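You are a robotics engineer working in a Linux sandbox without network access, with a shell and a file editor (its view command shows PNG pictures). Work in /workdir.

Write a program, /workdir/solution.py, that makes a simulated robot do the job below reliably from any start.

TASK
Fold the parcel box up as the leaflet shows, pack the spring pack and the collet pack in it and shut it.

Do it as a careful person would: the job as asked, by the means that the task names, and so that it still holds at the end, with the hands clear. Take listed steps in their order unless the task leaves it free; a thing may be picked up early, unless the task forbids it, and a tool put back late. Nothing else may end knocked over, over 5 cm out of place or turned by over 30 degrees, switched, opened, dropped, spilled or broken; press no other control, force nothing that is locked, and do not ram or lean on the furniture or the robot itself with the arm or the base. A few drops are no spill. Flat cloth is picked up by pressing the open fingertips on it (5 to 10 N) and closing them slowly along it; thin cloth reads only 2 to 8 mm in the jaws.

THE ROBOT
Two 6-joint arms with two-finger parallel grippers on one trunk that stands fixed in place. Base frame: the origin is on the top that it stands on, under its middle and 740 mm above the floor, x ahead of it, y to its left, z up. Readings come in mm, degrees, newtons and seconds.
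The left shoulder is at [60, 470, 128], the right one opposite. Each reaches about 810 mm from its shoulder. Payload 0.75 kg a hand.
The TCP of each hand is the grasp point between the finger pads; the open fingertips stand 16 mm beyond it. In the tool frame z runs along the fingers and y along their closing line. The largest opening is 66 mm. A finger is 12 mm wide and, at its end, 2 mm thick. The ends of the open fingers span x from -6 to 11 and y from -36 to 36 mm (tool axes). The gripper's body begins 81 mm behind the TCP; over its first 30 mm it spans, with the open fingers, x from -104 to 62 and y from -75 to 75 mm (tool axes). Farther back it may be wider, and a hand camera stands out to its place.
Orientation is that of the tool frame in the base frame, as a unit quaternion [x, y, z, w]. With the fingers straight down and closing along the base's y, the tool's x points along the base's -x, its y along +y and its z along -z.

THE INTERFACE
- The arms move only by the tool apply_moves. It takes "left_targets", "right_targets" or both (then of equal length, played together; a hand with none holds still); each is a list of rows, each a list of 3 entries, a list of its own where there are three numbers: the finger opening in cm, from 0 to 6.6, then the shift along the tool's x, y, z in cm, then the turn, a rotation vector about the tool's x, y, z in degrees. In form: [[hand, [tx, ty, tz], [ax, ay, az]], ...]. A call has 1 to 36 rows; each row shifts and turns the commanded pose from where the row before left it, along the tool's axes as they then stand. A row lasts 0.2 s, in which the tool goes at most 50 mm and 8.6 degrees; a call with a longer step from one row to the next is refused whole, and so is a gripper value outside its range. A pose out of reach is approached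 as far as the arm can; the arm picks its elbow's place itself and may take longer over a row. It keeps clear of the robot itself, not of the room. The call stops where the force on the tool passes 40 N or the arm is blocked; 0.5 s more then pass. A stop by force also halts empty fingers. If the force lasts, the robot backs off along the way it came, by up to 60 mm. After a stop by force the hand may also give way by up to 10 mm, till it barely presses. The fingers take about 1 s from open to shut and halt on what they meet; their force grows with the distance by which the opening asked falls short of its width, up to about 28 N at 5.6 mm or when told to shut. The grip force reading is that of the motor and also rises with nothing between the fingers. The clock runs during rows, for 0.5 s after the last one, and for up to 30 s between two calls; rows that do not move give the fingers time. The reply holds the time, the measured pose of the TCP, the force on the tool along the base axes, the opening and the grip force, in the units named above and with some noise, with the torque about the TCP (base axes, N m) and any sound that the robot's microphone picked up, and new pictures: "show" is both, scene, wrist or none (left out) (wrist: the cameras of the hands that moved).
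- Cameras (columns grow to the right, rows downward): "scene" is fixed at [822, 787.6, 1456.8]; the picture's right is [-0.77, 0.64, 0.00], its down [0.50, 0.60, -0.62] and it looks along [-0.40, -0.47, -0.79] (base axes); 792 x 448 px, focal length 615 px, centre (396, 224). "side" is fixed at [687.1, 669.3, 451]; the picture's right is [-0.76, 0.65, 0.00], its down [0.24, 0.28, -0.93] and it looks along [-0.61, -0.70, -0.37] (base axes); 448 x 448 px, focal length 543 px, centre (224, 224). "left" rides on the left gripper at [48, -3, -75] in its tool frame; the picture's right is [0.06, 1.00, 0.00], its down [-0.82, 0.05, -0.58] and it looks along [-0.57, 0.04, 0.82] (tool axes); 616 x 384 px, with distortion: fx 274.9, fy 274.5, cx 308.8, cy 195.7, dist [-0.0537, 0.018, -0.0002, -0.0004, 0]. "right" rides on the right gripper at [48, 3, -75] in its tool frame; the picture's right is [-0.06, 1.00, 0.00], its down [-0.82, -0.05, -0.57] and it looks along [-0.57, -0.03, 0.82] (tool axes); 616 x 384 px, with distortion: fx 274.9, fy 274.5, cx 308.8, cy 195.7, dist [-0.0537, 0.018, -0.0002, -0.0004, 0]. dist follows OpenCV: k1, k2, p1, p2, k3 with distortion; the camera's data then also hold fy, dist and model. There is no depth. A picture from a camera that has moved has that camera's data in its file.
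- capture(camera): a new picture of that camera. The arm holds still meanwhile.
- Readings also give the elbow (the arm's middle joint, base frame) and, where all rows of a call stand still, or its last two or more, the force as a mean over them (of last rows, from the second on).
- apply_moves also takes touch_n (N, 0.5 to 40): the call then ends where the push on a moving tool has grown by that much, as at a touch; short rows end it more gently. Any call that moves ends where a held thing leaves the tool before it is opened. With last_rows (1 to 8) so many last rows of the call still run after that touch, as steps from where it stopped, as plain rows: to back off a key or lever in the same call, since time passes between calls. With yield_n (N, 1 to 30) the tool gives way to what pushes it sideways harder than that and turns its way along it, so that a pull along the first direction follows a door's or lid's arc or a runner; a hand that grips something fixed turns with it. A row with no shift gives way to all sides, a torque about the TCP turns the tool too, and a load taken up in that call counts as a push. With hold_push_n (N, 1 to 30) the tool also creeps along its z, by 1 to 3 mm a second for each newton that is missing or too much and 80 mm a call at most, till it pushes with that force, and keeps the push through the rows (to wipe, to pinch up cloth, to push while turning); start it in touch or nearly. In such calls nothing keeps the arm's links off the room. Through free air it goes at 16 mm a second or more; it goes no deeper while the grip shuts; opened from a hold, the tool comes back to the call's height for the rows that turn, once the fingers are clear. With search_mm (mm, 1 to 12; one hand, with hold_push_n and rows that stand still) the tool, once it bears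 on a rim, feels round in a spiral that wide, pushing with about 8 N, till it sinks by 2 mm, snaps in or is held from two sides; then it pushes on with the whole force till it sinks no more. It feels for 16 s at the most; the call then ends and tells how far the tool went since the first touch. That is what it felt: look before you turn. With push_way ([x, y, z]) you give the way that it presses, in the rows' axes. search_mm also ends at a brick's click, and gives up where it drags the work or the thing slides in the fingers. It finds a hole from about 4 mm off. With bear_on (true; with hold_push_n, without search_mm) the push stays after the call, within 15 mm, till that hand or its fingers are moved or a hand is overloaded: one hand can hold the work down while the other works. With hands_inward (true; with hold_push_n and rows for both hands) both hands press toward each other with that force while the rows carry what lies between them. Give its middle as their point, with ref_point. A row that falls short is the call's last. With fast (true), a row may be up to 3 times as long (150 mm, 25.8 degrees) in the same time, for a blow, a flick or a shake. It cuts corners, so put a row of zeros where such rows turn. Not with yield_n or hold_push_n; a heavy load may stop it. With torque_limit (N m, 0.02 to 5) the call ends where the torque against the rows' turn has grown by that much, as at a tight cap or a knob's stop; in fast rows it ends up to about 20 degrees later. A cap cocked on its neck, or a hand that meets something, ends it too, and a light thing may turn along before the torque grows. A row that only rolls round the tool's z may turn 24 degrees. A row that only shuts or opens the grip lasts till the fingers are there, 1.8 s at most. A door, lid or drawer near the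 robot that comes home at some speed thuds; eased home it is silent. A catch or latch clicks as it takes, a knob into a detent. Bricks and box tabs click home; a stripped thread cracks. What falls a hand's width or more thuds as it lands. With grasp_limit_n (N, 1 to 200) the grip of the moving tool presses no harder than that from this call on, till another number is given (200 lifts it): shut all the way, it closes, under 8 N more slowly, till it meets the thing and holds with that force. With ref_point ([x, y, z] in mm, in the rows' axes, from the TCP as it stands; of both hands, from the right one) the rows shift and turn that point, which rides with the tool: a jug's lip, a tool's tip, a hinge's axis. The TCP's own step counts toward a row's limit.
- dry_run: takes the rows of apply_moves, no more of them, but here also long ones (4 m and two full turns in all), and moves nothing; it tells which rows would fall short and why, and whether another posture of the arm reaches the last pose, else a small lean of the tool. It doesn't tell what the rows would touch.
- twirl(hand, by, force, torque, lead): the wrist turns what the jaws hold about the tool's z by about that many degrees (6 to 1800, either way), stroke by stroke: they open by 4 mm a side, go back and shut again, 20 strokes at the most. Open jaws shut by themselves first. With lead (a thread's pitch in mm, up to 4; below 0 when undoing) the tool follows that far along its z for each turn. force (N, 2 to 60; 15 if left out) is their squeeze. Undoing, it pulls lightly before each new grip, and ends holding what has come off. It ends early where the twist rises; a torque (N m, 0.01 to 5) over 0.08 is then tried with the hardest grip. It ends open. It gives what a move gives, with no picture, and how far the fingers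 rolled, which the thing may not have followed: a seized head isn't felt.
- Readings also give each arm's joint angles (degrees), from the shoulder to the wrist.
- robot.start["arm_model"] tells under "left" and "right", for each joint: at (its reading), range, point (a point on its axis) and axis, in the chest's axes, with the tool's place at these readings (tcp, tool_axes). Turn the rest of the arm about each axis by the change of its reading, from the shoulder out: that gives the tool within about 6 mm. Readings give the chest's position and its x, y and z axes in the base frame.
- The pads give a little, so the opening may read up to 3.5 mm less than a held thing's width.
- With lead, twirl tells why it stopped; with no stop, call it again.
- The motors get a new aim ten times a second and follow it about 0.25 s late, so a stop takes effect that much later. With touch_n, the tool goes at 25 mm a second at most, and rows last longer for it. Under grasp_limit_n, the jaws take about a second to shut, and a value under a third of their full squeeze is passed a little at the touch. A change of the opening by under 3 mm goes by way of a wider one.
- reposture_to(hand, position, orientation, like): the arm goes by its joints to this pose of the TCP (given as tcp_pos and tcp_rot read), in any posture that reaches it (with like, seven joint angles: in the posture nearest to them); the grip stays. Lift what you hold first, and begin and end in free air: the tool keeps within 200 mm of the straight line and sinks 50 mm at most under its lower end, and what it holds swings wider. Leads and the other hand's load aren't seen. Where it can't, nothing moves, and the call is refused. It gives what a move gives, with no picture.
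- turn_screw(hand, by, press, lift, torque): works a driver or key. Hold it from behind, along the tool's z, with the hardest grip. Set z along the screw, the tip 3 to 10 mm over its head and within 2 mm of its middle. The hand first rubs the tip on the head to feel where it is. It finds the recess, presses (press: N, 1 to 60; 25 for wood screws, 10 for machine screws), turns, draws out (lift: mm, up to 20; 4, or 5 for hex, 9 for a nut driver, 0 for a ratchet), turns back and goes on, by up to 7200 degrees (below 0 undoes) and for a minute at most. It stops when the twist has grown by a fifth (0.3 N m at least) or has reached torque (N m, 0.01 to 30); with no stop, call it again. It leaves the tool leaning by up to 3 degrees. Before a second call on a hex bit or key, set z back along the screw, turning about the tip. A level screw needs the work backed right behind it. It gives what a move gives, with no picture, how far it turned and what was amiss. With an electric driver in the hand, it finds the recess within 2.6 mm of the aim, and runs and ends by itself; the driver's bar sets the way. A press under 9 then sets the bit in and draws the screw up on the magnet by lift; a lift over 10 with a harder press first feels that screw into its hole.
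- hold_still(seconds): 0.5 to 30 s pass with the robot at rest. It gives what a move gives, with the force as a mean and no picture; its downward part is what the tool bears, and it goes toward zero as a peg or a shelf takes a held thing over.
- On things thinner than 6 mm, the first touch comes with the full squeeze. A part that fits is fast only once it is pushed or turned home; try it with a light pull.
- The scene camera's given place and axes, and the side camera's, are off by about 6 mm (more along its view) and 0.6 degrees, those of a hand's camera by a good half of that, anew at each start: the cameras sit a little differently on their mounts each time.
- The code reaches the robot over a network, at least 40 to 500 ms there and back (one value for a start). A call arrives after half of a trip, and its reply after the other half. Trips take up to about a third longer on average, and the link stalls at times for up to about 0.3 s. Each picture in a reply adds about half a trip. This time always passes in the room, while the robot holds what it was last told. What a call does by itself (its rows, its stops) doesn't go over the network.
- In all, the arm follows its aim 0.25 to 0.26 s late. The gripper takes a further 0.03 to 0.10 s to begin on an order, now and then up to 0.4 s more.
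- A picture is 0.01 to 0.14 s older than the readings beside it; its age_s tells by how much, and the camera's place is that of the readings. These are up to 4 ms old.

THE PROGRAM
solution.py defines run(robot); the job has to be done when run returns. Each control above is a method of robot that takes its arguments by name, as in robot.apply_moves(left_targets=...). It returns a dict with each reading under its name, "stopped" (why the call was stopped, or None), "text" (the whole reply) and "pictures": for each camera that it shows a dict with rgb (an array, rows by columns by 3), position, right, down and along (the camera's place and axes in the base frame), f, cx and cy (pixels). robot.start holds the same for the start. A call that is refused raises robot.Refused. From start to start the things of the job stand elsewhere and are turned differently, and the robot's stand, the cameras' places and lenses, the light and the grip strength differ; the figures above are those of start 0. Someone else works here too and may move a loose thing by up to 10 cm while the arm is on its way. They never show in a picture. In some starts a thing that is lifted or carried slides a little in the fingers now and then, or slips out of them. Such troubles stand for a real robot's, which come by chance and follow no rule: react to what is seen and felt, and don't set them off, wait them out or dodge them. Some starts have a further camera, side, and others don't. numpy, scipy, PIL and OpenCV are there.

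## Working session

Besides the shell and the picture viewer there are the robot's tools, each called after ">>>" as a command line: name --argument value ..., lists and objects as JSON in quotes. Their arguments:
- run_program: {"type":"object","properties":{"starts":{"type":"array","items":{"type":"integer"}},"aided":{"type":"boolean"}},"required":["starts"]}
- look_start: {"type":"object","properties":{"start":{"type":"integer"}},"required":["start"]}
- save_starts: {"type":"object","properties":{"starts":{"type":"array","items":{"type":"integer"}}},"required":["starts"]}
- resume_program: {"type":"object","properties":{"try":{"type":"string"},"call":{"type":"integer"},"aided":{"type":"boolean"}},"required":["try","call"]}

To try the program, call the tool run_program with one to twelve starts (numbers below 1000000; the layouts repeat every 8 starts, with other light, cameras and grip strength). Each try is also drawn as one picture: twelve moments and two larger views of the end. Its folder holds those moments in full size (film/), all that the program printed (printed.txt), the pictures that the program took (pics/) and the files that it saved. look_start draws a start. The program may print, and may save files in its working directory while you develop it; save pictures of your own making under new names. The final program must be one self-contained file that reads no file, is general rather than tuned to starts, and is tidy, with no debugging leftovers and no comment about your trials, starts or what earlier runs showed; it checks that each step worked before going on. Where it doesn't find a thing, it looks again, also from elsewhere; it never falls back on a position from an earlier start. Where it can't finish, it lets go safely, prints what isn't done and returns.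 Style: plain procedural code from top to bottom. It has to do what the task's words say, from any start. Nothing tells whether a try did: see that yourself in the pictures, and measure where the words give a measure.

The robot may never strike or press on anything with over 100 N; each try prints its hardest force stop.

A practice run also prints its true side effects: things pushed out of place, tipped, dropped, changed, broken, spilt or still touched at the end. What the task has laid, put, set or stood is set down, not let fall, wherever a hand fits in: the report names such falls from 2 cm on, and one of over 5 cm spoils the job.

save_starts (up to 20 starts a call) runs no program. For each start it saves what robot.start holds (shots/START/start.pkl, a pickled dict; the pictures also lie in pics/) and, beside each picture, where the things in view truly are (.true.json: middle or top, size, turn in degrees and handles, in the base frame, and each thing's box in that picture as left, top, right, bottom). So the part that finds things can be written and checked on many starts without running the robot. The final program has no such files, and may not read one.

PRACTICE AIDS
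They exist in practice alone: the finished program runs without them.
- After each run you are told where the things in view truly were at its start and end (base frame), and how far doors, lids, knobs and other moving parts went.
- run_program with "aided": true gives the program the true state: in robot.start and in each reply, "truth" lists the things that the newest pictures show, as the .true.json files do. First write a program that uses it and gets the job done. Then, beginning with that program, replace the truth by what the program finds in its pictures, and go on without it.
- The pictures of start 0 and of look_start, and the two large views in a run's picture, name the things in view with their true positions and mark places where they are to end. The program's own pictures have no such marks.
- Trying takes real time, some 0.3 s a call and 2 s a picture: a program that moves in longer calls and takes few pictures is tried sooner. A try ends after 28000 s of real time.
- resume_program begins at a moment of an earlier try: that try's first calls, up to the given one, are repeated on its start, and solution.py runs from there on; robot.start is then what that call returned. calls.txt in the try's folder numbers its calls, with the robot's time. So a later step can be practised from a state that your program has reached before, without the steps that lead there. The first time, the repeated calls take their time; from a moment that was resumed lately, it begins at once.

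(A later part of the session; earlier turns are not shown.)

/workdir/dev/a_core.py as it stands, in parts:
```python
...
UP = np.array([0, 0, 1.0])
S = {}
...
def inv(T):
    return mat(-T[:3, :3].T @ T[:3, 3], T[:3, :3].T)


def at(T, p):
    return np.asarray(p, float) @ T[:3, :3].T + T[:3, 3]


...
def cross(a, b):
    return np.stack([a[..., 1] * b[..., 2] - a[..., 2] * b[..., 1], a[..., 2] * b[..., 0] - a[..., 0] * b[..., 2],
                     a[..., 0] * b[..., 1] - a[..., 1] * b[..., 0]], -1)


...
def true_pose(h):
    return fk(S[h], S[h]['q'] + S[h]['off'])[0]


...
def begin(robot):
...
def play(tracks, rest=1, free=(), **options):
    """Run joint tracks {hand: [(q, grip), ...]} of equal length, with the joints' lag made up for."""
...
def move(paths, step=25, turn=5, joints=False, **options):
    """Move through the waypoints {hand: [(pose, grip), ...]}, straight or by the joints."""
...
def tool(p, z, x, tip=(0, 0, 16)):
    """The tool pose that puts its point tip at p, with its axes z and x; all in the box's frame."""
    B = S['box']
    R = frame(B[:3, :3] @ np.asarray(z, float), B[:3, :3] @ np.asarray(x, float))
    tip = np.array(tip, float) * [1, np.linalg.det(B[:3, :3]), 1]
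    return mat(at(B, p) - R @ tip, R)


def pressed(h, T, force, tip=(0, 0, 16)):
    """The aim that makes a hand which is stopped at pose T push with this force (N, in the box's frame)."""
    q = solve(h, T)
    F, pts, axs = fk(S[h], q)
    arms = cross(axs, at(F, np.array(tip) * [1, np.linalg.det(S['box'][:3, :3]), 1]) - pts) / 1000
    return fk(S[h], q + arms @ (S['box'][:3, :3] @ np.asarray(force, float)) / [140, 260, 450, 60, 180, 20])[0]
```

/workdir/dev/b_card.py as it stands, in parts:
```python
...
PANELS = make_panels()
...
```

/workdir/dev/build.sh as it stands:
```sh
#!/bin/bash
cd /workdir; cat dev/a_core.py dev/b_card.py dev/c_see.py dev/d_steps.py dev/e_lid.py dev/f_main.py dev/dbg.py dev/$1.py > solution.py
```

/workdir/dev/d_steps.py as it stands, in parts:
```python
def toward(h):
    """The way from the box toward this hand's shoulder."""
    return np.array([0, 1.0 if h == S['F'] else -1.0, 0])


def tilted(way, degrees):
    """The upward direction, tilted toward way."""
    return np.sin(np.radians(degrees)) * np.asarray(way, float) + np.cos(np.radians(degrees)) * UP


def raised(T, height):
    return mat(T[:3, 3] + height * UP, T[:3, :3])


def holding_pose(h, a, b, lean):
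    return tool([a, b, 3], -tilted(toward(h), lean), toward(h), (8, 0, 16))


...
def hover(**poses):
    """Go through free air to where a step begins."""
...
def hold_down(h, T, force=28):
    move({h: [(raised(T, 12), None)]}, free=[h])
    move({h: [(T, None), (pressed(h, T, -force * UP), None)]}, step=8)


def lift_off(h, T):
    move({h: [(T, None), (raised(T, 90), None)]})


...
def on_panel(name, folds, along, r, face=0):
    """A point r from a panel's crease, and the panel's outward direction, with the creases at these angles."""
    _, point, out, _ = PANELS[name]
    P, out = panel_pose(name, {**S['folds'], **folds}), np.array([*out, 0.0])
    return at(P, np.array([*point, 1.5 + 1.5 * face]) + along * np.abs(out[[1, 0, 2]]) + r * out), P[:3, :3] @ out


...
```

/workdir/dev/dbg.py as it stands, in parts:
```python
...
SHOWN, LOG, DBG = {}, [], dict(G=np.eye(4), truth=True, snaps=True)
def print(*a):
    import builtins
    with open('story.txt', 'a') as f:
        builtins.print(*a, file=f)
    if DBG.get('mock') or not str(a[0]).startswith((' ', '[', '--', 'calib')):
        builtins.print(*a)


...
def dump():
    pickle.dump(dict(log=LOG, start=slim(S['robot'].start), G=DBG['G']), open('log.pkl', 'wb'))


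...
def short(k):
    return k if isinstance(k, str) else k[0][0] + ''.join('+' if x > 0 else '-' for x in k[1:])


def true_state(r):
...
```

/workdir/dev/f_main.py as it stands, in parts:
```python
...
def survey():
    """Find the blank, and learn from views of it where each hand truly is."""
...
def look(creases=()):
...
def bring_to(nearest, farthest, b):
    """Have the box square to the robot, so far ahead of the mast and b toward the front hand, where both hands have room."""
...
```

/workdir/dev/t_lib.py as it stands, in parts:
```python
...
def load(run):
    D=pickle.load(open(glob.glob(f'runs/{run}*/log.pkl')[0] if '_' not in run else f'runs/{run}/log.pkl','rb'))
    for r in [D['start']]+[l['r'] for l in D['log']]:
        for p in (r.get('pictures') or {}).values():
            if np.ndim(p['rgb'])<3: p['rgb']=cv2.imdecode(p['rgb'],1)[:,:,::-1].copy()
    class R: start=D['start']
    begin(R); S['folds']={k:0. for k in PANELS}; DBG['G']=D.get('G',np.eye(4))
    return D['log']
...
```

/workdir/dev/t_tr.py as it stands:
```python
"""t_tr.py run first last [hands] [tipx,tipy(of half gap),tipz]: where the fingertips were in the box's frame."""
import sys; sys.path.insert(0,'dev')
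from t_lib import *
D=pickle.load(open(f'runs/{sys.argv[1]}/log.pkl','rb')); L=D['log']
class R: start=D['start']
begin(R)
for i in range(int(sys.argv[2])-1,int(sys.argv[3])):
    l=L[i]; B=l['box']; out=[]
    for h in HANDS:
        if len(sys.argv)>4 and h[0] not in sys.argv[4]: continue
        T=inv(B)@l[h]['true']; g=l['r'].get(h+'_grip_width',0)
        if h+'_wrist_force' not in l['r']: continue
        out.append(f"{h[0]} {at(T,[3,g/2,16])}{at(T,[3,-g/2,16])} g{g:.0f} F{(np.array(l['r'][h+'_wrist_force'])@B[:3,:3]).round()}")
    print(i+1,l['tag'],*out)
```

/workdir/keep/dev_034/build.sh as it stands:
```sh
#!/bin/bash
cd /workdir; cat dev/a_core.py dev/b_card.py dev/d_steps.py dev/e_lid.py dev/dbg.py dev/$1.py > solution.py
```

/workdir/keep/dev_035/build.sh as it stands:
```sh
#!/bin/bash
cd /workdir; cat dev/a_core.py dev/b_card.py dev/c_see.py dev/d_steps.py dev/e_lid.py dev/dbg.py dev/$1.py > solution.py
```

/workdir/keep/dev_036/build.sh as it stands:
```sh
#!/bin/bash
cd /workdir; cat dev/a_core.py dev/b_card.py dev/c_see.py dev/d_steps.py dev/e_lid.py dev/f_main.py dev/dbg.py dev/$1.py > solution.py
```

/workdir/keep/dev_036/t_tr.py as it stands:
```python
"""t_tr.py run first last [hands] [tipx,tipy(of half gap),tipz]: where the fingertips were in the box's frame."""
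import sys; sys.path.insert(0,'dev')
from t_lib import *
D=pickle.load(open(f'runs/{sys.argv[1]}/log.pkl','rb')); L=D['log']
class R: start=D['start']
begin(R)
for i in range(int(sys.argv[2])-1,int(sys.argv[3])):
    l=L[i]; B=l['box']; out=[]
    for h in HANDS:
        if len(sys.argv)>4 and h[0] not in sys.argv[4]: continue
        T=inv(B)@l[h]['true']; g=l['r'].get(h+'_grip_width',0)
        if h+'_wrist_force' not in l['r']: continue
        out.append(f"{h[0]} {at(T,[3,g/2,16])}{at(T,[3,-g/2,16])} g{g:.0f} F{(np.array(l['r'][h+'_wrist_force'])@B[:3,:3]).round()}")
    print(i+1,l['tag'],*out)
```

>>> run_program --starts '[24,27,29,31]' --aided true

```text
start 24: the program ran to its end; ended at 565 s after 205 calls; force stops 1, the hardest at 40 N; side effects: none; picture: runs/038_start24/film.png
truly, at the start (base frame, mm): parcel box middle [166.0, -2.0, 2.0], turned 174.0 degrees; spring pack middle [79.0, 306.0, 9.0], turned -155.0 degrees; parcel box inside top [165.0, -4.0, 3.0], turned 174.0 degrees; collet pack middle [217.0, 252.0, 9.0], turned 161.0 degrees; parcel box left side middle [283.0, -14.0, 2.0], turned to 0.0 degrees (shut 90.0, open 0.0); parcel box left front ear middle [295.0, 108.0, 2.0], turned to -0.0 degrees (shut 90.0, open 0.0); parcel box left back ear middle [271.0, -136.0, 2.0], turned to 0.0 degrees (shut 90.0, open 0.0); parcel box front wall middle [178.0, 121.0, 2.0], turned to -0.0 degrees (shut 90.0, open 0.0); parcel box wall top middle [181.0, 150.0, 2.0], turned to -0.0 degrees (shut 90.0, open 0.0); parcel box back wall middle [153.0, -125.0, 2.0], turned to -0.0 degrees (shut 90.0, open 0.0); parcel box inner wall middle [184.0, 180.0, 2.0], turned to -0.0 degrees (shut 90.0, open 0.0); parcel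 box right side middle [48.0, 10.0, 2.0], turned to 0.0 degrees (shut 90.0, open 0.0); parcel box left lid wing middle [249.0, -256.0, 2.0], turned to 0.0 degrees (shut 90.0, open 0.0); parcel box right front ear middle [60.0, 132.0, 2.0], turned to -0.0 degrees (shut 90.0, open 0.0); parcel box right back ear middle [36.0, -112.0, 2.0], turned to 0.0 degrees (shut 90.0, open 0.0); parcel box lid middle [142.0, -242.0, 2.0], turned to 0.0 degrees (shut 90.0, open 0.0)
truly, at the end (base frame, mm): parcel box middle [217.0, -25.0, 2.0], turned 180.0 degrees; spring pack middle [79.0, 306.0, 9.0], turned -155.0 degrees; parcel box inside top [217.0, -27.0, 3.0], turned 180.0 degrees; collet pack middle [217.0, 252.0, 9.0], turned 161.0 degrees; parcel box inner wall middle [217.0, 133.0, 41.0], turned to 64.6 degrees (shut 90.0, open 0.0); parcel box wall top middle [217.0, 127.0, 14.0], turned to 6.7 degrees (shut 90.0, open 0.0); parcel box left back ear middle [293.0, -128.0, 37.0], turned to 69.8 degrees (shut 90.0, open 0.0); parcel box left front ear middle [293.0, 77.0, 37.0], turned to 72.1 degrees (shut 90.0, open 0.0); parcel box lid middle [217.0, -266.0, 2.0], turned to 0.0 degrees (shut 90.0, open 0.0); parcel box front wall middle [217.0, 98.0, 7.0], turned to 12.6 degrees (shut 90.0, open 0.0); parcel box back wall middle [217.0, -148.0, 2.0], turned to -0.0 degrees (shut 90.0, open 0.0); parcel box right back ear middle [140.0, -128.0, 37.0], turned to 69.2 degrees (shut 90.0, open 0.0); parcel box right front ear middle [140.0, 77.0, 37.0], turned to 72.9 degrees (shut 90.0, open 0.0); parcel box left lid wing middle [324.0, -270.0, 2.0], turned to 0.2 degrees (shut 90.0, open 0.0); parcel box right lid wing middle [109.0, -270.0, 2.0], turned to 0.2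 degrees (shut 90.0, open 0.0); parcel box lid flap middle [217.0, -380.0, 2.0], turned to 0.2 degrees (shut 90.0, open 0.0)
truly, parts that move: parcel box left side turns from 90 (shut) to 0 (open) degrees: 0 at the start, 0 to 84.7 on the way, 67.1 at the end; parcel box left front ear turns from 90 (shut) to 0 (open) degrees: -0 at the start, -0.8 to 139 on the way, 72.1 at the end; parcel box left back ear turns from 90 (shut) to 0 (open) degrees: 0 at the start, -1.4 to 138.2 on the way, 69.8 at the end; parcel box front wall turns from 90 (shut) to 0 (open) degrees: -0 at the start, -0.8 to 49.4 on the way, 12.6 at the end; parcel box wall top turns from 90 (shut) to 0 (open) degrees: -0 at the start, -0.4 to 16.9 on the way, 6.7 at the end; parcel box back wall turns from 90 (shut) to 0 (open) degrees: -0 at the start, -0.5 to 0.6 on the way, -0 at the end; parcel box inner wall turns from 90 (shut) to 0 (open) degrees: -0 at the start, -0.2 to 121 on the way, 64.6 at the end; parcel box right side turns from 90 (shut) to 0 (open) degrees: 0 at the start, 0 to 85.5 on the way, 66.8 at the end
STOP stopped in row 8 (left hand): the force on the tool passed its limit at 40 N (the readings are from after the stop); the commanded pose is now the measured one []
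near side: stopped in row 8 (left hand): the force on the tool passed its limit at 40 N (the readings are from after the stop); the commanded pose is now the measured one
ASTRAY left (np.float64(25.75750710654295), np.float64(5.870806401181364))
ASTRAY left (np.float64(32.83579308422392), np.float64(3.1439965443455438))
ASTRAY left (np.float64(7.363694233056427), np.float64(1.2345074945483023))
ASTRAY left (np.float64(7.348857518590446), np.float64(0.18062900446001556))
ASTRAY left (np.float64(6.975574035120579), np.float64(0.46677491797017634))
top: the left hand's grip reads 0.0 mm
STUCK top

start 27: the program ran to its end; ended at 796 s after 310 calls; force stops 3, the hardest at 40 N; side effects: none; picture: runs/038_start27/film.png
truly, at the start (base frame, mm): parcel box middle [211.0, -2.0, 2.0], turned 173.0 degrees; spring pack middle [67.0, 313.0, 9.0], turned -155.0 degrees; parcel box inside top [210.0, -4.0, 3.0], turned 173.0 degrees; collet pack middle [200.0, 322.0, 9.0], turned -144.0 degrees; parcel box left lid wing middle [287.0, -258.0, 2.0], turned to 0.0 degrees (shut 90.0, open 0.0); parcel box lid flap middle [166.0, -354.0, 2.0], turned to 0.0 degrees (shut 90.0, open 0.0); parcel box inner wall middle [234.0, 179.0, 2.0], turned to -0.0 degrees (shut 90.0, open 0.0); parcel box lid middle [180.0, -241.0, 2.0], turned to 0.0 degrees (shut 90.0, open 0.0); parcel box wall top middle [230.0, 150.0, 2.0], turned to -0.0 degrees (shut 90.0, open 0.0); parcel box front wall middle [226.0, 120.0, 2.0], turned to -0.0 degrees (shut 90.0, open 0.0); parcel box left front ear middle [343.0, 105.0, 2.0], turned to -0.0 degrees (shut 90.0, open 0.0); parcel box left back ear middle [312.0, -138.0, 2.0], turned to 0.0 degrees (shut 90.0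, open 0.0); parcel box right front ear middle [109.0, 134.0, 2.0], turned to -0.0 degrees (shut 90.0, open 0.0); parcel box back wall middle [195.0, -124.0, 2.0], turned to -0.0 degrees (shut 90.0, open 0.0); parcel box right lid wing middle [73.0, -231.0, 2.0], turned to 0.0 degrees (shut 90.0, open 0.0)
truly, at the end (base frame, mm): parcel box middle [216.0, -51.0, 2.0], turned 179.0 degrees; spring pack middle [67.0, 313.0, 9.0], turned -155.0 degrees; parcel box inside top [216.0, -53.0, 3.0], turned 179.0 degrees; collet pack middle [200.0, 322.0, 9.0], turned -144.0 degrees; parcel box inner wall middle [218.0, 60.0, 74.0], turned to 14.1 degrees (shut 90.0, open 0.0); parcel box wall top middle [219.0, 75.0, 48.0], turned to 51.2 degrees (shut 90.0, open 0.0); parcel box left back ear middle [290.0, -156.0, 36.0], turned to 70.6 degrees (shut 90.0, open 0.0); parcel box front wall middle [218.0, 61.0, 23.0], turned to 55.1 degrees (shut 90.0, open 0.0); parcel box left front ear middle [292.0, 42.0, 37.0], turned to 87.6 degrees (shut 90.0, open 0.0); parcel box right back ear middle [138.0, -153.0, 37.0], turned to 70.2 degrees (shut 90.0, open 0.0); parcel box back wall middle [214.0, -174.0, 2.0], turned to 0.0 degrees (shut 90.0, open 0.0); parcel box right front ear middle [144.0, 45.0, 37.0], turned to 87.7 degrees (shut 90.0, open 0.0); parcel box lid middle [212.0, -292.0, 2.0], turned to -0.0 degrees (shut 90.0, open 0.0); parcel box left lid wing middle [320.0, -298.0, 2.0], turned to 0.3 degrees (shut 90.0, open 0.0); parcel box left side middle [318.0, -53.0, 26.0], turned to 67.9 degrees (shut 90.0, open 0.0); parcel box right lid wing middle [104.0, -294.0, 2.0], turned to 0.4 degrees (shut 90.0, open 0.0)
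truly, parts that move: parcel box left lid wing turns from 90 (shut) to 0 (open) degrees: 0 at the start, 0 to 0.3 on the way, 0.3 at the end; parcel box lid flap turns from 90 (shut) to 0 (open) degrees: 0 at the start, 0 to 0.3 on the way, 0.3 at the end; parcel box inner wall turns from 90 (shut) to 0 (open) degrees: -0 at the start, -0.3 to 30.4 on the way, 14.1 at the end; parcel box lid turns from 90 (shut) to 0 (open) degrees: 0 at the start, -0.4 to 0.2 on the way, -0 at the end; parcel box wall top turns from 90 (shut) to 0 (open) degrees: -0 at the start, -0.5 to 97.1 on the way, 51.2 at the end; parcel box front wall turns from 90 (shut) to 0 (open) degrees: -0 at the start, -0.3 to 103.3 on the way, 55.1 at the end; parcel box left front ear turns from 90 (shut) to 0 (open) degrees: -0 at the start, -1.1 to 146.6 on the way, 87.6 at the end; parcel box left back ear turns from 90 (shut) to 0 (open) degrees: 0 at the start, -1.2 to 140.2 on the way, 70.6 at the end
top: the left hand's grip reads 0.2 mm
top: the left hand's grip reads 0.0 mm
STOP stopped in row 3 (left hand): the force on the tool passed its limit at 40 N (the readings are from after the stop); the commanded pose is now the measured one []
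roll: stopped in row 3 (left hand): the force on the tool passed its limit at 40 N (the readings are from after the stop); the commanded pose is now the measured one
ASTRAY right (np.float64(22.05625560487258), np.float64(4.807450596405153))
ASTRAY right (np.float64(12.925627764566057), np.float64(2.0667590018835393))
STOP stopped in row 7 (left hand): the force on the tool passed its limit at 40 N (the readings are from after the stop); the commanded pose is now the measured one []
roll: stopped in row 7 (left hand): the force on the tool passed its limit at 40 N (the readings are from after the stop); the commanded pose is now the measured one
ASTRAY right (np.float64(21.9982710300001), np.float64(5.090150489749969))
ASTRAY right (np.float64(10.661069981409993), np.float64(2.0807524579529444))
STOP stopped in row 7 (left hand): the force on the tool passed its limit at 40 N (the readings are from after the stop); the commanded pose is now the measured one []
roll: stopped in row 7 (left hand): the force on the tool passed its limit at 40 N (the readings are from after the stop); the commanded pose is now the measured one
ASTRAY right (np.float64(22.550473873967796), np.float64(5.083937146730582))
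STUCK roll

start 29: the program ran to its end; ended at 839 s after 338 calls; force stops 1, the hardest at 40 N; side effects: none; picture: runs/038_start29/film.png
truly, at the start (base frame, mm): parcel box middle [212.0, 14.0, 2.0], turned -169.0 degrees; spring pack middle [4.0, 331.0, 9.0], turned 149.0 degrees; parcel box inside top [212.0, 12.0, 3.0], turned -169.0 degrees; collet pack middle [189.0, 345.0, 9.0], turned -164.0 degrees; parcel box lid flap middle [280.0, -334.0, 2.0], turned to 0.0 degrees (shut 90.0, open 0.0); parcel box left front ear middle [304.0, 157.0, 2.0], turned to -0.0 degrees (shut 90.0, open 0.0); parcel box inner wall middle [177.0, 193.0, 2.0], turned to -0.0 degrees (shut 90.0, open 0.0); parcel box left lid wing middle [364.0, -206.0, 2.0], turned to 0.0 degrees (shut 90.0, open 0.0); parcel box wall top middle [182.0, 164.0, 2.0], turned to -0.0 degrees (shut 90.0, open 0.0); parcel box lid middle [258.0, -223.0, 2.0], turned to 0.0 degrees (shut 90.0, open 0.0); parcel box front wall middle [188.0, 135.0, 2.0], turned to -0.0 degrees (shut 90.0, open 0.0); parcel box right lid wing middle [153.0, -247.0, 2.0], turned to 0.0 degrees (shut 90.0, open 0.0); parcel box left side middle [328.0, 36.0, 2.0], turned to 0.0 degrees (shut 90.0, open 0.0); parcel box right front ear middle [72.0, 111.0, 2.0], turned to -0.0 degrees (shut 90.0, open 0.0); parcel box left back ear middle [351.0, -84.0, 2.0], turned to 0.0 degrees (shut 90.0, open 0.0); parcel box back wall middle [235.0, -107.0, 2.0], turned to -0.0 degrees (shut 90.0, open 0.0)
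truly, at the end (base frame, mm): parcel box middle [232.0, 56.0, 2.0], turned 180.0 degrees; spring pack middle [4.0, 331.0, 9.0], turned 149.0 degrees; parcel box inside top [232.0, 55.0, 3.0], turned 180.0 degrees; collet pack middle [189.0, 345.0, 9.0], turned -164.0 degrees; parcel box lid middle [232.0, -172.0, 61.0], turned to 1.2 degrees (shut 90.0, open 0.0); parcel box left lid wing middle [331.0, -168.0, 78.0], turned to 54.8 degrees (shut 90.0, open 0.0); parcel box lid flap middle [231.0, -275.0, 108.0], turned to -1.1 degrees (shut 90.0, open 0.0); parcel box wall top middle [232.0, 150.0, 55.0], turned to 86.2 degrees (shut 90.0, open 0.0); parcel box right lid wing middle [124.0, -175.0, 62.0], turned to 0.2 degrees (shut 90.0, open 0.0); parcel box back wall middle [232.0, -65.0, 12.0], turned to 23.4 degrees (shut 90.0, open 0.0); parcel box left back ear middle [295.0, -41.0, 29.0], turned to 81.5 degrees (shut 90.0, open 0.0); parcel box front wall middle [232.0, 153.0, 28.0], turned to 89.5 degrees (shut 90.0, open 0.0); parcel box inner wall middle [232.0, 146.0, 29.0], turned to 93.0 degrees (shut 90.0, open 0.0); parcel box left front ear middle [295.0, 150.0, 29.0], turned to 89.6 degrees (shut 90.0, open 0.0); parcel box right back ear middle [169.0, -41.0, 29.0], turned to 81.5 degrees (shut 90.0, open 0.0); parcel box right front ear middle [169.0, 150.0, 29.0], turned to 89.6 degrees (shut 90.0, open 0.0)
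truly, parts that move: parcel box lid flap turns from 90 (shut) to 0 (open) degrees: 0 at the start, -8.5 to 19.1 on the way, -1.1 at the end; parcel box left front ear turns from 90 (shut) to 0 (open) degrees: -0 at the start, -1.1 to 142.4 on the way, 89.6 at the end; parcel box inner wall turns from 90 (shut) to 0 (open) degrees: -0 at the start, -0.8 to 108.1 on the way, 93 at the end; parcel box left lid wing turns from 90 (shut) to 0 (open) degrees: 0 at the start, 0 to 107.5 on the way, 54.8 at the end; parcel box wall top turns from 90 (shut) to 0 (open) degrees: -0 at the start, -0.5 to 128.6 on the way, 86.2 at the end; parcel box lid turns from 90 (shut) to 0 (open) degrees: 0 at the start, -1.4 to 16.4 on the way, 1.2 at the end; parcel box front wall turns from 90 (shut) to 0 (open) degrees: -0 at the start, -1 to 102.2 on the way, 89.5 at the end; parcel box right lid wing turns from 90 (shut) to 0 (open) degrees: 0 at the start, 0 to 0.3 on the way, 0.2 at the end
STOP stopped in row 7 (left hand): the force on the tool passed its limit at 40 N (the readings are from after the stop); the commanded pose is now the measured one []
roll: stopped in row 7 (left hand): the force on the tool passed its limit at 40 N (the readings are from after the stop); the commanded pose is now the measured one
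ASTRAY right (np.float64(19.065606245796616), np.float64(4.144613216393455))
ASTRAY right (np.float64(8.257021766253594), np.float64(1.7193486489358416))
STOP stopped in row 13 (left hand): the held thing left the tool; the commanded pose is now the measured one []
STOP stopped in row 8 (left hand): the held thing left the tool; the commanded pose is now the measured one []
ASTRAY right (np.float64(21.120378797493064), np.float64(4.783816608809269))
ASTRAY right (np.float64(14.770979598569824), np.float64(2.2362502390684442))
STOP None ["right hand out of reach, approached as far as the arm can: row 2 (row 2: the arm would meet the robot's body; short by 3.0 mm and 0.0 degrees)"]
wing: a pose was out of reach
STOP None ["right hand out of reach, approached as far as the arm can: row 2 (row 2: the arm would meet the robot's body; short by 6.0 mm and 0.0 degrees)"]
wing: a pose was out of reach
STOP None ["right hand out of reach, approached as far as the arm can: row 2 (row 2: the arm would meet the robot's body; short by 7.0 mm and 0.0 degrees)"]
wing: a pose was out of reach
STUCK wing

start 31: the program ran to its end; ended at 488 s after 185 calls; force stops 0; side effects: none; picture: runs/038_start31/film.png
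truly, at the start (base frame, mm): parcel box middle [158.0, 7.0, 2.0], turned -3.0 degrees; spring pack middle [270.0, -292.0, 9.0], turned -15.0 degrees; parcel box inside top [158.0, 8.0, 3.0], turned -3.0 degrees; collet pack middle [34.0, -340.0, 9.0], turned 22.0 degrees; parcel box lid flap middle [174.0, 361.0, 2.0], turned to 0.0 degrees (shut 90.0, open 0.0); parcel box right lid wing middle [276.0, 246.0, 2.0], turned to 0.0 degrees (shut 90.0, open 0.0); parcel box inner wall middle [150.0, -176.0, 2.0], turned to -0.0 degrees (shut 90.0, open 0.0); parcel box right front ear middle [270.0, -121.0, 2.0], turned to -0.0 degrees (shut 90.0, open 0.0); parcel box lid middle [168.0, 248.0, 2.0], turned to 0.0 degrees (shut 90.0, open 0.0); parcel box wall top middle [151.0, -146.0, 2.0], turned to -0.0 degrees (shut 90.0, open 0.0); parcel box front wall middle [152.0, -117.0, 2.0], turned to -0.0 degrees (shut 90.0, open 0.0); parcel box right back ear middle [281.0, 124.0, 2.0], turned to 0.0 degrees (shut 90.0, open 0.0)
truly, at the end (base frame, mm): parcel box middle [220.0, 24.0, 2.0], turned 2.0 degrees; spring pack middle [270.0, -292.0, 9.0], turned -15.0 degrees; parcel box inside top [220.0, 26.0, 3.0], turned 2.0 degrees; collet pack middle [34.0, -340.0, 9.0], turned 22.0 degrees; parcel box inner wall middle [224.0, -134.0, 40.0], turned to 62.5 degrees (shut 90.0, open 0.0); parcel box wall top middle [224.0, -128.0, 13.0], turned to 8.4 degrees (shut 90.0, open 0.0); parcel box right back ear middle [293.0, 129.0, 37.0], turned to 70.7 degrees (shut 90.0, open 0.0); parcel box right front ear middle [298.0, -76.0, 37.0], turned to 71.8 degrees (shut 90.0, open 0.0); parcel box front wall middle [223.0, -99.0, 7.0], turned to 11.4 degrees (shut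 90.0, open 0.0); parcel box lid middle [213.0, 265.0, 2.0], turned to 0.0 degrees (shut 90.0, open 0.0); parcel box back wall middle [216.0, 147.0, 2.0], turned to -0.1 degrees (shut 90.0, open 0.0); parcel box left back ear middle [141.0, 125.0, 37.0], turned to 70.1 degrees (shut 90.0, open 0.0); parcel box left front ear middle [147.0, -80.0, 37.0], turned to 72.2 degrees (shut 90.0, open 0.0); parcel box right lid wing middle [321.0, 272.0, 2.0], turned to 0.2 degrees (shut 90.0, open 0.0); parcel box left lid wing middle [105.0, 266.0, 2.0], turned to 0.1 degrees (shut 90.0, open 0.0); parcel box lid flap middle [210.0, 379.0, 2.0], turned to 0.2 degrees (shut 90.0, open 0.0)
truly, parts that move: parcel box lid flap turns from 90 (shut) to 0 (open) degrees: 0 at the start, 0 to 0.3 on the way, 0.2 at the end; parcel box right lid wing turns from 90 (shut) to 0 (open) degrees: 0 at the start, 0 to 0.2 on the way, 0.2 at the end; parcel box inner wall turns from 90 (shut) to 0 (open) degrees: -0 at the start, -0.3 to 120.1 on the way, 62.5 at the end; parcel box right front ear turns from 90 (shut) to 0 (open) degrees: -0 at the start, -1.4 to 139.1 on the way, 71.8 at the end; parcel box lid turns from 90 (shut) to 0 (open) degrees: 0 at the start, -0.2 to 0.3 on the way, 0 at the end; parcel box wall top turns from 90 (shut) to 0 (open) degrees: -0 at the start, -0.6 to 19.6 on the way, 8.4 at the end; parcel box front wall turns from 90 (shut) to 0 (open) degrees: -0 at the start, -0.3 to 46.7 on the way, 11.4 at the end; parcel box right back ear turns from 90 (shut) to 0 (open) degrees: 0 at the start, -1 to 139.5 on the way, 70.7 at the end
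top: the right hand's grip reads 0.2 mm
STUCK top
```

```bash
cd /workdir; for s in 24 31; do echo "== $s"; grep -v ASTRAY runs/038_start$s/story.txt | cut -c1-130 | grep -v "^--" ; done
```

```text
== 24
calibrated 7 [164.4  -3. ] [-0.  -0.3  0.3  1.4 -1.  -0.4] [-1.  -0.2  0.   1.8  1.7  0.4]
[10] t=49 look [164.5  -3.3] err[ 0.3 -0.2  0. ] moved[-0.1 -0.  -0. ] |
  [17] slid [ 3.2  2.7 -2.5] 
[21] t=69 look [168.2 -25.9] err[ 0.1 -0.1 -0. ] moved[ 3.1 -0.7 -1.4] |
  [29] lifted [-2.5  0.4 -0.3]  s+=35
  [32] swept [-2.5  0.4 -0.3]  s+=66
[39] t=119 look [168.6 -23.6] err[ 0.1 -0.2  0.1] moved[ 0.3  2.3 -0.3] s+:66/nan |
  [46] slid [-10.5   1.3  -0.1] 
[50] t=139 look [220.6 -31.9] err[ 0.3 -0.1  0.1] moved[-3.7  0.1  0.1] |
  [58] lifted [-0.8 -0.7  0. ]  s-=5
STOP stopped in row 8 (left hand): the force on the tool passed its limit at 40 N (the readings are from after the stop); the comm
near side: stopped in row 8 (left hand): the force on the tool passed its limit at 40 N (the readings are from after the stop); th
    in fold_side:693 lift_flap:680 move:269 play:228
[70] t=187 look [226.3 -32.4] err[-0.   0.2 -0.1] moved[ 6.  -0.7  0.6] s-:7/nan |
  [78] lifted [ 1.   0.4 -0.1]  s-=49
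  [81] swept [ 0.6 -0.  -0.1]  s-=72
[88] t=235 look [227.2 -32.7] err[-0.2 -0.4 -0.1] moved[1.  0.3 0. ] s-:66/nan |
  [95] slid [ 4.8 -1.4 -0.1]  s-=67
[99] t=254 look [216.1 -19.2] err[ 0.3 -0.1  0.1] moved[ 2.8  0.8 -0.2] |
[109] t=287 look [216.1 -19.2] err[ 0.3 -0.4  0.1] moved[0.  0.3 0. ] e-+:66/70 | e-+=70
[119] t=320 look [216.3 -19.1] err[ 0.5 -0.2  0.2] moved[0. 0. 0.] e++:70/71 | e++=71
[129] t=352 look [216.2 -19.2] err[ 0.1 -0.   0.1] moved[ 0.3 -0.3  0. ] e--:69/69 | e--=69
[139] t=384 look [216.1 -19.8] err[ 0.3 -0.7  0. ] moved[-0.3  0.   0. ] e+-:72/70 | e+-=70
  [148] lifted [0.3 0.5 0. ] 
  [151] swept [0.3 0.3 0. ] 
top: the left hand's grip reads 0.0 mm
    in crease_top:744 lift_flap:685 check_grip:640
[162] t=444 look [216.  -19.1] err[-0.1 -0.3  0. ] moved[0.3 0.3 0. ] top:-2/1 front:3/1 |
  [171] lifted [-0.1  0.7  0. ]  front=30 inner=10 top=11
  [174] swept [-0.1  0.7  0. ]  front=49
  [178] over [ 1.1 -5.1  0.2]  e++=74 e-+=74 front=17 inner=105 top=17
[183] t=505 look [215.5 -18. ] err[0.1 0.9 0.3] moved[-0.7  0.  -0.3] top:60/6 front:20/23 | front=23 inner=52 top=6
  [192] lifted [0.2 2.1 0. ]  front=16
  [195] swept [0.2 2.1 0. ]  front=28 inner=63
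  [199] over [-0.2  3.3  0. ]  front=5 inner=121 top=13
[204] t=564 look [214.9 -25.6] err[-0.5  0.5  0.1] moved[ 0.  -7.3  0. ] top:68/7 front:7/13 | front=13 inner=65 top=7
STUCK top
== 31
calibrated 7 [154.5   9.6] [ 0.7 -0.3  0.4 -2.1  0.3  1.2] [-0.8  0.3 -0.2  2.8  1.2  4.2]
[10] t=48 look [154.2   9.7] err[-0.3 -0.1 -0.1] moved[-0.1  0.1  0.1] |
  [17] slid [-0.6 -0.   1. ] 
[21] t=65 look [165.4  27.1] err[-0.4 -0.2  0.1] moved[ 0.8 -1.9  0.6] |
  [29] lifted [-2.6  0.2 -0.1]  s+=38
  [32] swept [-2.6  0.4 -0.3]  s+=70
[39] t=113 look [165.5  25.7] err[-0.3 -0.2  0. ] moved[ 0.   1.3 -0.6] s+:66/nan |
  [46] slid [-7.7  0.4  0.4]  s+=67
[50] t=131 look [224.3  32.2] err[ 0.4 -0.   0.1] moved[-0.2 -0.1  0.1] |
  [58] lifted [ 1.4 -0.3  0.3] 
  [61] swept [6.4 0.3 1.1]  s-=62
[68] t=177 look [225.8  33.9] err[ 0.3 -0.4 -0.1] moved[ 1.7 -1.3 -0.3] s-:65/nan |
  [75] slid [ 4.1 -0.8 -0.4]  s-=67
[79] t=194 look [214.7  19.3] err[-0.2 -0.2  0.1] moved[ 1.8  0.9 -0.5] |
[89] t=225 look [216.3  19.1] err[ 0.1 -0.3  0.1] moved[ 1.3  0.3 -0.3] e-+:65/70 | e-+=70
[99] t=256 look [216.1  19.1] err[-0.4 -0.2 -0. ] moved[0.3 0.  0. ] e++:73/70 | e++=70
[109] t=287 look [216.6  18.9] err[ 0.1 -0.1  0. ] moved[0. 0. 0.] e--:72/70 | e--=70
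[119] t=317 look [216.4  18.9] err[-0.1 -0.1  0. ] moved[0. 0. 0.] e+-:72/71 | e+-=71
  [128] lifted [0.1 0.4 0.1] 
  [131] swept [0.5 0.4 0.1] 
top: the right hand's grip reads 0.2 mm
    in crease_top:744 lift_flap:685 check_grip:640
[142] t=374 look [217.   18.6] err[-0.1 -0.4  0.2] moved[ 0.7  0.7 -0. ] top:-1/1 front:2/1 |
  [151] lifted [ 0.1 -0.1 -0. ]  front=29 inner=10 top=11
  [154] swept [ 0.3 -0.3 -0. ]  front=47
  [158] over [ 1.3 -5.2  0.6]  e++=74 e-+=74 front=16 inner=104 top=20
[163] t=431 look [216.3  18.7] err[-0.5  0.1  0.2] moved[-0.3 -0.7 -0.3] top:58/8 front:17/22 | front=22 inner=52 top=8
  [172] lifted [-0.2  1.4  0.1]  front=15
  [175] swept [-0.2  0.6  0.1]  front=26 inner=61
  [179] over [-0.7  3.8 -0.2]  front=4 inner=120 top=15
[184] t=488 look [215.9  26.5] err[-0.6  0.3 -0.2] moved[-0.2 -8.  -0.3] top:68/8 front:7/11 | front=11 inner=62 top=8
STUCK top
```

```bash
cd /workdir; for s in 27 29; do echo "== $s"; sed -n '/-- top/,$p' runs/038_start$s/story.txt | grep -v "ASTRAY\|^STOP" | cut -c1-130 | head -62; done
```

```text
== 27
-- top
  [128] lifted [-0.2  0.5 -0. ] 
  [131] swept [-0.2  0.3 -0. ] 
top: the left hand's grip reads 0.2 mm
    in crease_top:744 lift_flap:685 check_grip:640
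[142] t=383 look [214.2 -21.1] err[ 0.5 -0.2  0.2] moved[ 0.  -0.3 -0. ] top:-4/-0 front:2/0 |
  [151] lifted [-0.2  0.1  0.1] 
  [154] swept [-0.2 -0.3 -0. ] 
top: the left hand's grip reads 0.0 mm
    in crease_top:744 lift_flap:685 check_grip:640
[165] t=441 look [214.  -21.5] err[0.4 0.1 0.3] moved[ 0.  -0.7 -0. ] top:-3/0 front:2/0 |
  [174] lifted [-0.2 -0.1  0.1]  front=27 inner=11 top=15
  [177] swept [-0.2 -0.1  0.1]  front=46
  [181] over [-0.2  2.5 -0. ]  e++=80 e-+=80 front=12 inner=30 top=97
[186] t=499 look [213.4 -18.4] err[0.8 0.5 0.2] moved[-1.   2.7 -0. ] top:63/50 front:18/19 | e++=73 e-+=73 front=19 inner=14 top=
-- front
  [192] pushed [ 0.2 -0.3 -0. ]  e++=123 e-+=123 front=100 top=37
[196] t=528 look [213.1 -19. ] err[ 0.1 -0.1  0.2] moved[0.3 0.  0.3] top:59/44 front:45/48 | e++=73 e-+=73 front=48 top=44
  [202] pushed [ 0.1 -0.1 -0.2]  e++=132 e-+=132 front=103 s+=64 s-=64 top=39
[206] t=558 look [212.  -19.6] err[-1.  -0.7  0.3] moved[ 0.  0. -0.] top:61/42 front:48/49 | e++=73 e-+=73 front=49 top=42
  [212] pushed [ 0.1 -0.3 -0.2]  e++=123 e-+=123 front=101 top=36
[216] t=588 look [213.  -19.6] err[-0.  -0.4  0.1] moved[ 0.  -0.3  0. ] top:46/46 front:47/48 | e++=73 e-+=73 front=48 top=46
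-- roll
roll: stopped in row 3 (left hand): the force on the tool passed its limit at 40 N (the readings are from after the stop); the com
    in roll_front:813 move:269 play:228
[230] t=622 look [213.2 -19.6] err[ 0.3 -0.6  0. ] moved[-0.   0.3 -0. ] front:48/48 |
  [236] roof [-0.1 -0.7 -0.2]  e++=139 e-+=139 front=98 inner=20 s+=77 s-=77 top=58
  [241] side [5.7 1.7 2.4]  e++=143 e-+=145 s+=80 s-=81 top=62
  [246] side [-4.5  1.2 -0.8]  e++=146
  [251] held [-5.1  0.8 -0.9]  top=65
  [253] astride [-4.9  0.8 -1.1] 
roll: stopped in row 7 (left hand): the force on the tool passed its limit at 40 N (the readings are from after the stop); the com
    in roll_front:825 move:269 play:228
[264] t=700 look [208.   -8.5] err[ 1.3 52.1 -0.2] moved[ -7.2 -41.7  -0.9] front:105/55 | e++=88 e-+=88 front=55 inner=14 s+=68 t
  [271] slid [ 0.4 -3.1 -0.3]  s-=68
[275] t=719 look [212.7 -18. ] err[ 0.3 -0.1  0.2] moved[ 1.3  2.1 -0.3] |
  [281] roof [-0.3 -0.1  0.1]  e++=132 e-+=133 front=96 inner=21 s+=79 s-=79 top=57
  [286] side [5.3 1.5 2.1]  e++=136 e-+=141 s+=81 s-=82 top=62
  [291] side [-4.1  0.2 -0.6]  top=64
  [296] held [-4.1  0.2 -0.6]  e++=139
  [298] astride [-4.1  0.  -0.6]  front=94
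roll: stopped in row 7 (left hand): the force on the tool passed its limit at 40 N (the readings are from after the stop); the com
    in roll_front:825 move:269 play:228
[309] t=796 look [208.5 -47.6] err[ 1.4  4.  -0.2] moved[ -5.  -33.7  -0.6] front:83/55 | e++=88 e-+=88 front=55 inner=14 s+=68 to
STUCK roll
== 29
-- top
  [128] lifted [-0.1  0.5  0.1]  front=4 inner=14 top=47
  [131] swept [-0.1  0.5  0.1]  front=24 inner=11 top=53
  [135] over [-0.2 16.7  0.1]  e++=82 e-+=82 front=1 top=129
[140] t=376 look [214.8 -23.5] err[0.1 0.8 0.1] moved[ 0. -4.  0.] top:70/67 front:6/5 | e++=72 e-+=73 front=5 inner=1 top=67
-- front
  [146] pushed [-0.1 -0.7 -0. ]  e++=132 e-+=133 front=102 top=51
[150] t=406 look [214.3 -24.9] err[-0.4  0.1  0.1] moved[ 0.  -0.7  0. ] top:52/53 front:49/50 | e++=73 e-+=74 front=50
-- roll
  [156] roof [-0.1 -0.3 -0. ]  e++=140 e-+=140 front=94 inner=5 s+=78 s-=78 top=74
  [161] side [4.7 1.8 1.8]  e-+=133 s-=84 top=78
  [166] side [-1.5  1.1 -0.3]  e++=128 e-+=129 s+=85
  [171] held [-1.5  1.1 -0.3] 
  [173] astride [-1.5  0.7 -0.5] 
roll: stopped in row 7 (left hand): the force on the tool passed its limit at 40 N (the readings are from after the stop); the com
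    in roll_front:825 move:269 play:228
[184] t=486 look [212.8 -32.6] err[ 0.4 37.4 -0.3] moved[ -2.5 -45.   -0.3] front:90/51 | e++=85 e-+=84 front=51 inner=9 s+=68 top
  [191] slid [ 2.3 -6.7 -0.1]  front=48 s-=67
[195] t=505 look [214.5 -19.5] err[ 0.1  0.5 -0. ] moved[ 2.3 -0.  -0.2] |
  [201] roof [ 0.1 -0.3 -0. ]  e++=136 e-+=137 front=93 s+=80 s-=79
  [206] side [4.3 0.8 1.2]  e-+=109 s-=90 top=75
  [211] side [-0.1  0.5 -0.3]  e++=90 e-+=95 front=90 s+=92 top=77
  [216] held [-0.1  0.5 -0.3]  s+=89
  [218] astride [-0.1  0.5 -0.3]  e-+=89 front=86 inner=16 top=88
  [221] rolled [-0.5  0.7 -0.2]  front=90 inner=56 top=98
  [225] pinched [ 0.8  7.1 -0.3]  inner=63
      l at[ 2.7 93.3 12.8] off[-0.3  0.3 -1.3] F[ 1.1 -0.6 10.8] g23.9
  [227] rock9 [ 1.5  2.9 -0.2]  inner=92 top=77
      l at[ 3.6 93.  14.6] off[0.6 0.  0.6] F[ 3.5 -5.8 -1.9] g16.1
  [229] rock-7 [ 2.1  0.9 -0. ]  inner=100 top=72
      l at[ 3.9 92.2 15.4] off[ 0.9 -0.8  1.4] F[-2.5 10.7  5.1] g15.8
  [231] rock11 [1.9 0.1 0.3] tilt1 inner=108
      l at[ 3.5 92.7 13.7] off[ 0.5 -0.3 -0.3] F[  3.4 -12.6   0.4] g11.7
  [233] rock-9 [ 2.5 -3.1  0.1] tilt1 inner=103 top=78
      l at[ 4.1 91.5 14.6] off[ 1.1 -1.5  0.6] F[-3.3  9.7  2.7] g9.7
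  [235] rock13 [1.9 1.3 0.3] tilt1
      l at[ 3.7 93.4 11.4] off[ 0.7  0.4 -2.6] F[  4.5 -13.5  -0.7] g12.7
  [237] rock-11 [ 3.1 -2.5  0.1] tilt2 inner=97 top=83 heard: click, click
      l at[ 4.8 91.9 16.5] off[ 1.8 -1.1  2.5] F[-2.7  9.8  4.8] g10.0
[243] t=599 look [215.4 -19.4] err[-1.1  0.2  0.4] moved[2.1 0.4 0.1] front:84/90 |
-- back
[250] t=620 look [222.   56.9] err[-0.9  0.6  0.2] moved[-0.1 -1.7  0.1] | inner=95
  [255] tipped [ 0.4 10.9 -0.1] tilt30
      l at[  2.2 101.8  13.1] off[-0.8  1.1 -1.6] F[ 3.8 -4.6 -3. ] g8.3
  [263] ears [ 1.6  3.  -0.2]  e+-=116 e--=118 flap=19 lid=7 top=86
  [268] back [ 2.2  3.4 -0.1]  back=83 e+-=125 e--=132 flap=-7 lid=16
      r at[  4.3 -67.  259.3] off[ 1.3 -4.7  3.4] F[ -8.6 -22.7  -8. ] g3.1
[275] t=695 look [231.5  59.6] err[-1.4  0.6  0.3] moved[10.   2.7  0. ] back:24/24 lid:1/1 | back=24 e+-=82 e--=82 flap=-1 lid=1
-- wing
[282] t=714 look [224.3  56.7] err[-1.7  0.3  0.6] moved[ 0.9 -1.7  0.1] |
  [289] over [-0.2 -0.2  0. ]  w+=108
      r at[  79.5 -264.   101.8] off[ 0.6  0.6 -0.2] F[ 6.9  1.5 -2.2] g2.2
[295] t=746 look [225.   55.5] err[-0.9 -0.1  0.2] moved[ 0.  -0.7  0. ] w+:50/55 back:24/24 lid:1/1 | w+=55
-- wing
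wing: a pose was out of reach
    in crease_wing:918 move:269 play:228
[309] t=777 look [224.1  55.6] err[-1.9  0.6  0.5] moved[ 0.  -0.7  0. ] w-:1/0 back:25/24 lid:0/1 |
wing: a pose was out of reach
    in crease_wing:918 move:269 play:228
[323] t=808 look [224.1  55.2] err[-1.8  0.5  0.5] moved[ 0.  -0.3  0. ] w-:2/0 back:24/24 lid:1/1 |
wing: a pose was out of reach
    in crease_wing:918 move:269 play:228
```

```bash
cd /workdir
python3 - <<'E'
import pickle
L=pickle.load(open('runs/038_start24/log.pkl','rb'))['log']
for i in range(52,62):
    r=L[i]['r']; print(i+1,list(r['pictures']),[(t['name'][11:],t['now']) for t in r.get('truth') or [] if 'side' in t['name'] and 'now' in t])
E
python3 dev/t_tr.py 038_start24 54 58 r;python3 dev/t_tr.py 038_start24 74 78 r; python3 dev/t_tr.py 038_start24 25 29 r; python3 dev/t_tr.py 038_start24 144 148 l;  python3 dev/t_tr.py 038_start29 124 128 l
```

```text
53 [] [('right side', 0.2), ('left side', 66.8)]
54 [] [('right side', 0.2), ('left side', 66.8)]
55 [] [('right side', 0.2), ('left side', 66.8)]
56 [] [('right side', 0.2), ('left side', 66.8)]
57 [] [('left side', 66.8), ('right side', 4.7)]
58 ['scene'] [('left side', 66.8), ('right side', 4.7)]
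59 [] [('right side', 4.7), ('left side', 66.8)]
60 [] [('right side', 7.1), ('left side', 66.6)]
61 [] [('right side', 7.0), ('left side', 66.6)]
62 [] [('right side', 6.9), ('left side', 66.6)]
54  r [-149.2  -72.9   14. ][-83.8 -73.1  23.1] g66 F[-0. -1.  3.]
55  r [-149.   -71.2    0.7][-83.7 -71.2   9.8] g66 F[-3. -2. 20.]
56  r [-143.5  -71.2    0.9][-78.  -70.7  10.2] g66 F[-27. -14.   4.]
57  r [-110.4  -72.5   29. ][-49.2 -74.   53.7] g66 F[-1.  1. -5.]
58 lifted
74  r [-148.6  -75.5   12.8][-83.1 -75.5  21.5] g66 F[0. 0. 3.]
75  r [-148.4  -73.8    0.5][-83.5 -73.6   9.6] g66 F[-2. -4. 19.]
76  r [-142.2  -72.5    1. ][-76.8 -72.4  10.7] g66 F[-26. -13.   6.]
77  r [-119.4  -73.5   27.2][-58.  -74.5  51.4] g66 F[-6.  1. -5.]
78 lifted
25  r [ 82.8 -71.2  20.8][148.  -71.4  11.7] g66 F[-1.  1.  2.]
26  r [ 84.9 -69.8   9.3][149.2 -70.4   0.6] g65 F[ 1. -1. 16.]
27  r [ 78.4 -68.4  10. ][143.8 -68.2   0.7] g66 F[30.  2. 13.]
28  r [ 70.  -69.   54.1][132.  -68.3  31.3] g66 F[21.  5.  3.]
29 lifted
144  l [  0.9 210.    0.4][  0.9 144.8   9.5] g66 F[-1.  3. 16.]
145  l [  0.2 206.6   0.4][  0.3 141.4  10. ] g66 F[-3. 28.  9.]
146  l [ -2.3 179.6  51.7][ -2.3 117.7  73.9] g66 F[-3.  7. -1.]
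147  l [ -2.7 171.7  55.9][ -2.4 109.6  77.6] g66 F[-4.  7. -1.]
148 lifted
124  l [  0.3 212.7   0.2][  0.6 147.3   9.3] g66 F[ 0.  2. 14.]
125  l [ -0.8 207.5   0.4][ -0.3 142.1  10.1] g66 F[-3. 26.  8.]
126  l [ -1.3 183.4  52.2][ -1.1 121.1  74.1] g66 F[-2. 12.  2.]
127  l [ -1.4 175.8  56.8][ -1.1 113.2  77.9] g66 F[-5. 10.  2.]
128 lifted
```

```bash
cd /workdir; cat > dev/exp12.py <<'E'


def trials(role, name, along, width, x, hold, cases):
    helper = 'F' if role == 'K' else 'K'
    h, other = S[role], S[helper]
    out = np.array([*PANELS[name][2], 0.0])
    sign = np.sign(np.cross(-UP, x) @ out)
    edge = on_panel(name, {}, along, width, -1)[0]

    def finger(z, r, lean, force=0, down=0):
        tip = (3, sign * 33, 16)
        T = tool(edge + r * out + z * UP, -tilted(out, lean), x, tip)
        return (pressed(h, T, -force * out - down * UP, tip) if force else T), 66

    def state():
        f = true_state(S['last'])[1]
        e = on_panel(name, f, along, width, -1)[0]
        p = at(inv(S['box']), at(true_pose(h), np.array([3, sign * 33 * np.linalg.det(S['box'][:3, :3]), 16])))
        return f'tip {(p - edge) @ out:5.1f} {p[2]:4.1f} edge {e[2]:4.1f} F{np.array(S["last"][h + "_wrist_force"]) @ S["box"][:3, :3] @ out:3.0f}'

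    hover(**{role: (raised(finger(0, 5, 0)[0], 90), 66), helper: (raised(hold, 90), 0)})
    move({h: [finger(12, 6, 8)]}, free=[h])
    hold_down(other, hold)
    for push, lean, step, down, pre in cases:
        try:
            move({h: [finger(0, 5, lean), finger(-3, 4, lean)]}, step=8)
            move({h: [finger(-2, 0, lean, push + pre, down)], other: [(pressed(other, hold, push / 2 * out - 28 * UP), 0)]}, step=5)
            a = state()
            move({h: [finger(7, 0, lean, push, -2)]}, step=step)
            b = state()
            play({h: []}, rest=3)
            print(f' {short(name)} P{push} L{lean} S{step} D{down} pre{pre} | {a} | {b} | {state()}')
            move({h: [finger(8, 7, lean), finger(12, 7, lean)], other: [(pressed(other, hold, -28 * UP), 0)]}, step=10)
        except Mishap as e:
            print(' ', push, lean, step, e)
            move({h: [finger(12, 7, lean)]}, step=10)
    lift_off(other, hold)
    move({h: [finger(90, 7, 8)]})


def run(robot):
    begin(robot)
    DBG['snaps'] = False
    survey()
    look()
    bring_to(219, 231, -32)
    cases = [(20, 8, 2, 4, 4), (20, 8, 8, 4, 4), (20, 8, 20, 4, 0), (20, 0, 8, 4, 0), (20, -6, 8, 4, 0), (20, 16, 8, 4, 0), (20, 8, 8, 12, 0), (20, 0, 8, 12, 0), (26, 8, 8, 4, 0), (12, 8, 8, 4, 0), (12, 0, 8, 4, 0), (20, 8, 2, 4, 4)]
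    trials('K', ('side', -1), -72, 53.1, toward(S['K']), holding_pose(S['F'], 25, -37, 34), cases)
    look()
    cases = [(14, 8, 2, 4, 4), (14, 8, 8, 4, 0), (14, 0, 8, 4, 0), (14, -6, 8, 4, 0), (14, 16, 8, 4, 0), (14, 30, 8, 4, 0), (22, 8, 8, 4, 0), (22, 0, 8, 4, 0), (14, 0, 8, 12, 0), (14, 8, 2, 4, 4)]
    trials('F', 'inner', 0, 51.5, np.array([-1.0, 0, 0]), holding_pose(S['K'], 0, -30, 27), cases)
    look()
    dump()
E
dev/build.sh exp12
```

```text
(no output)
```

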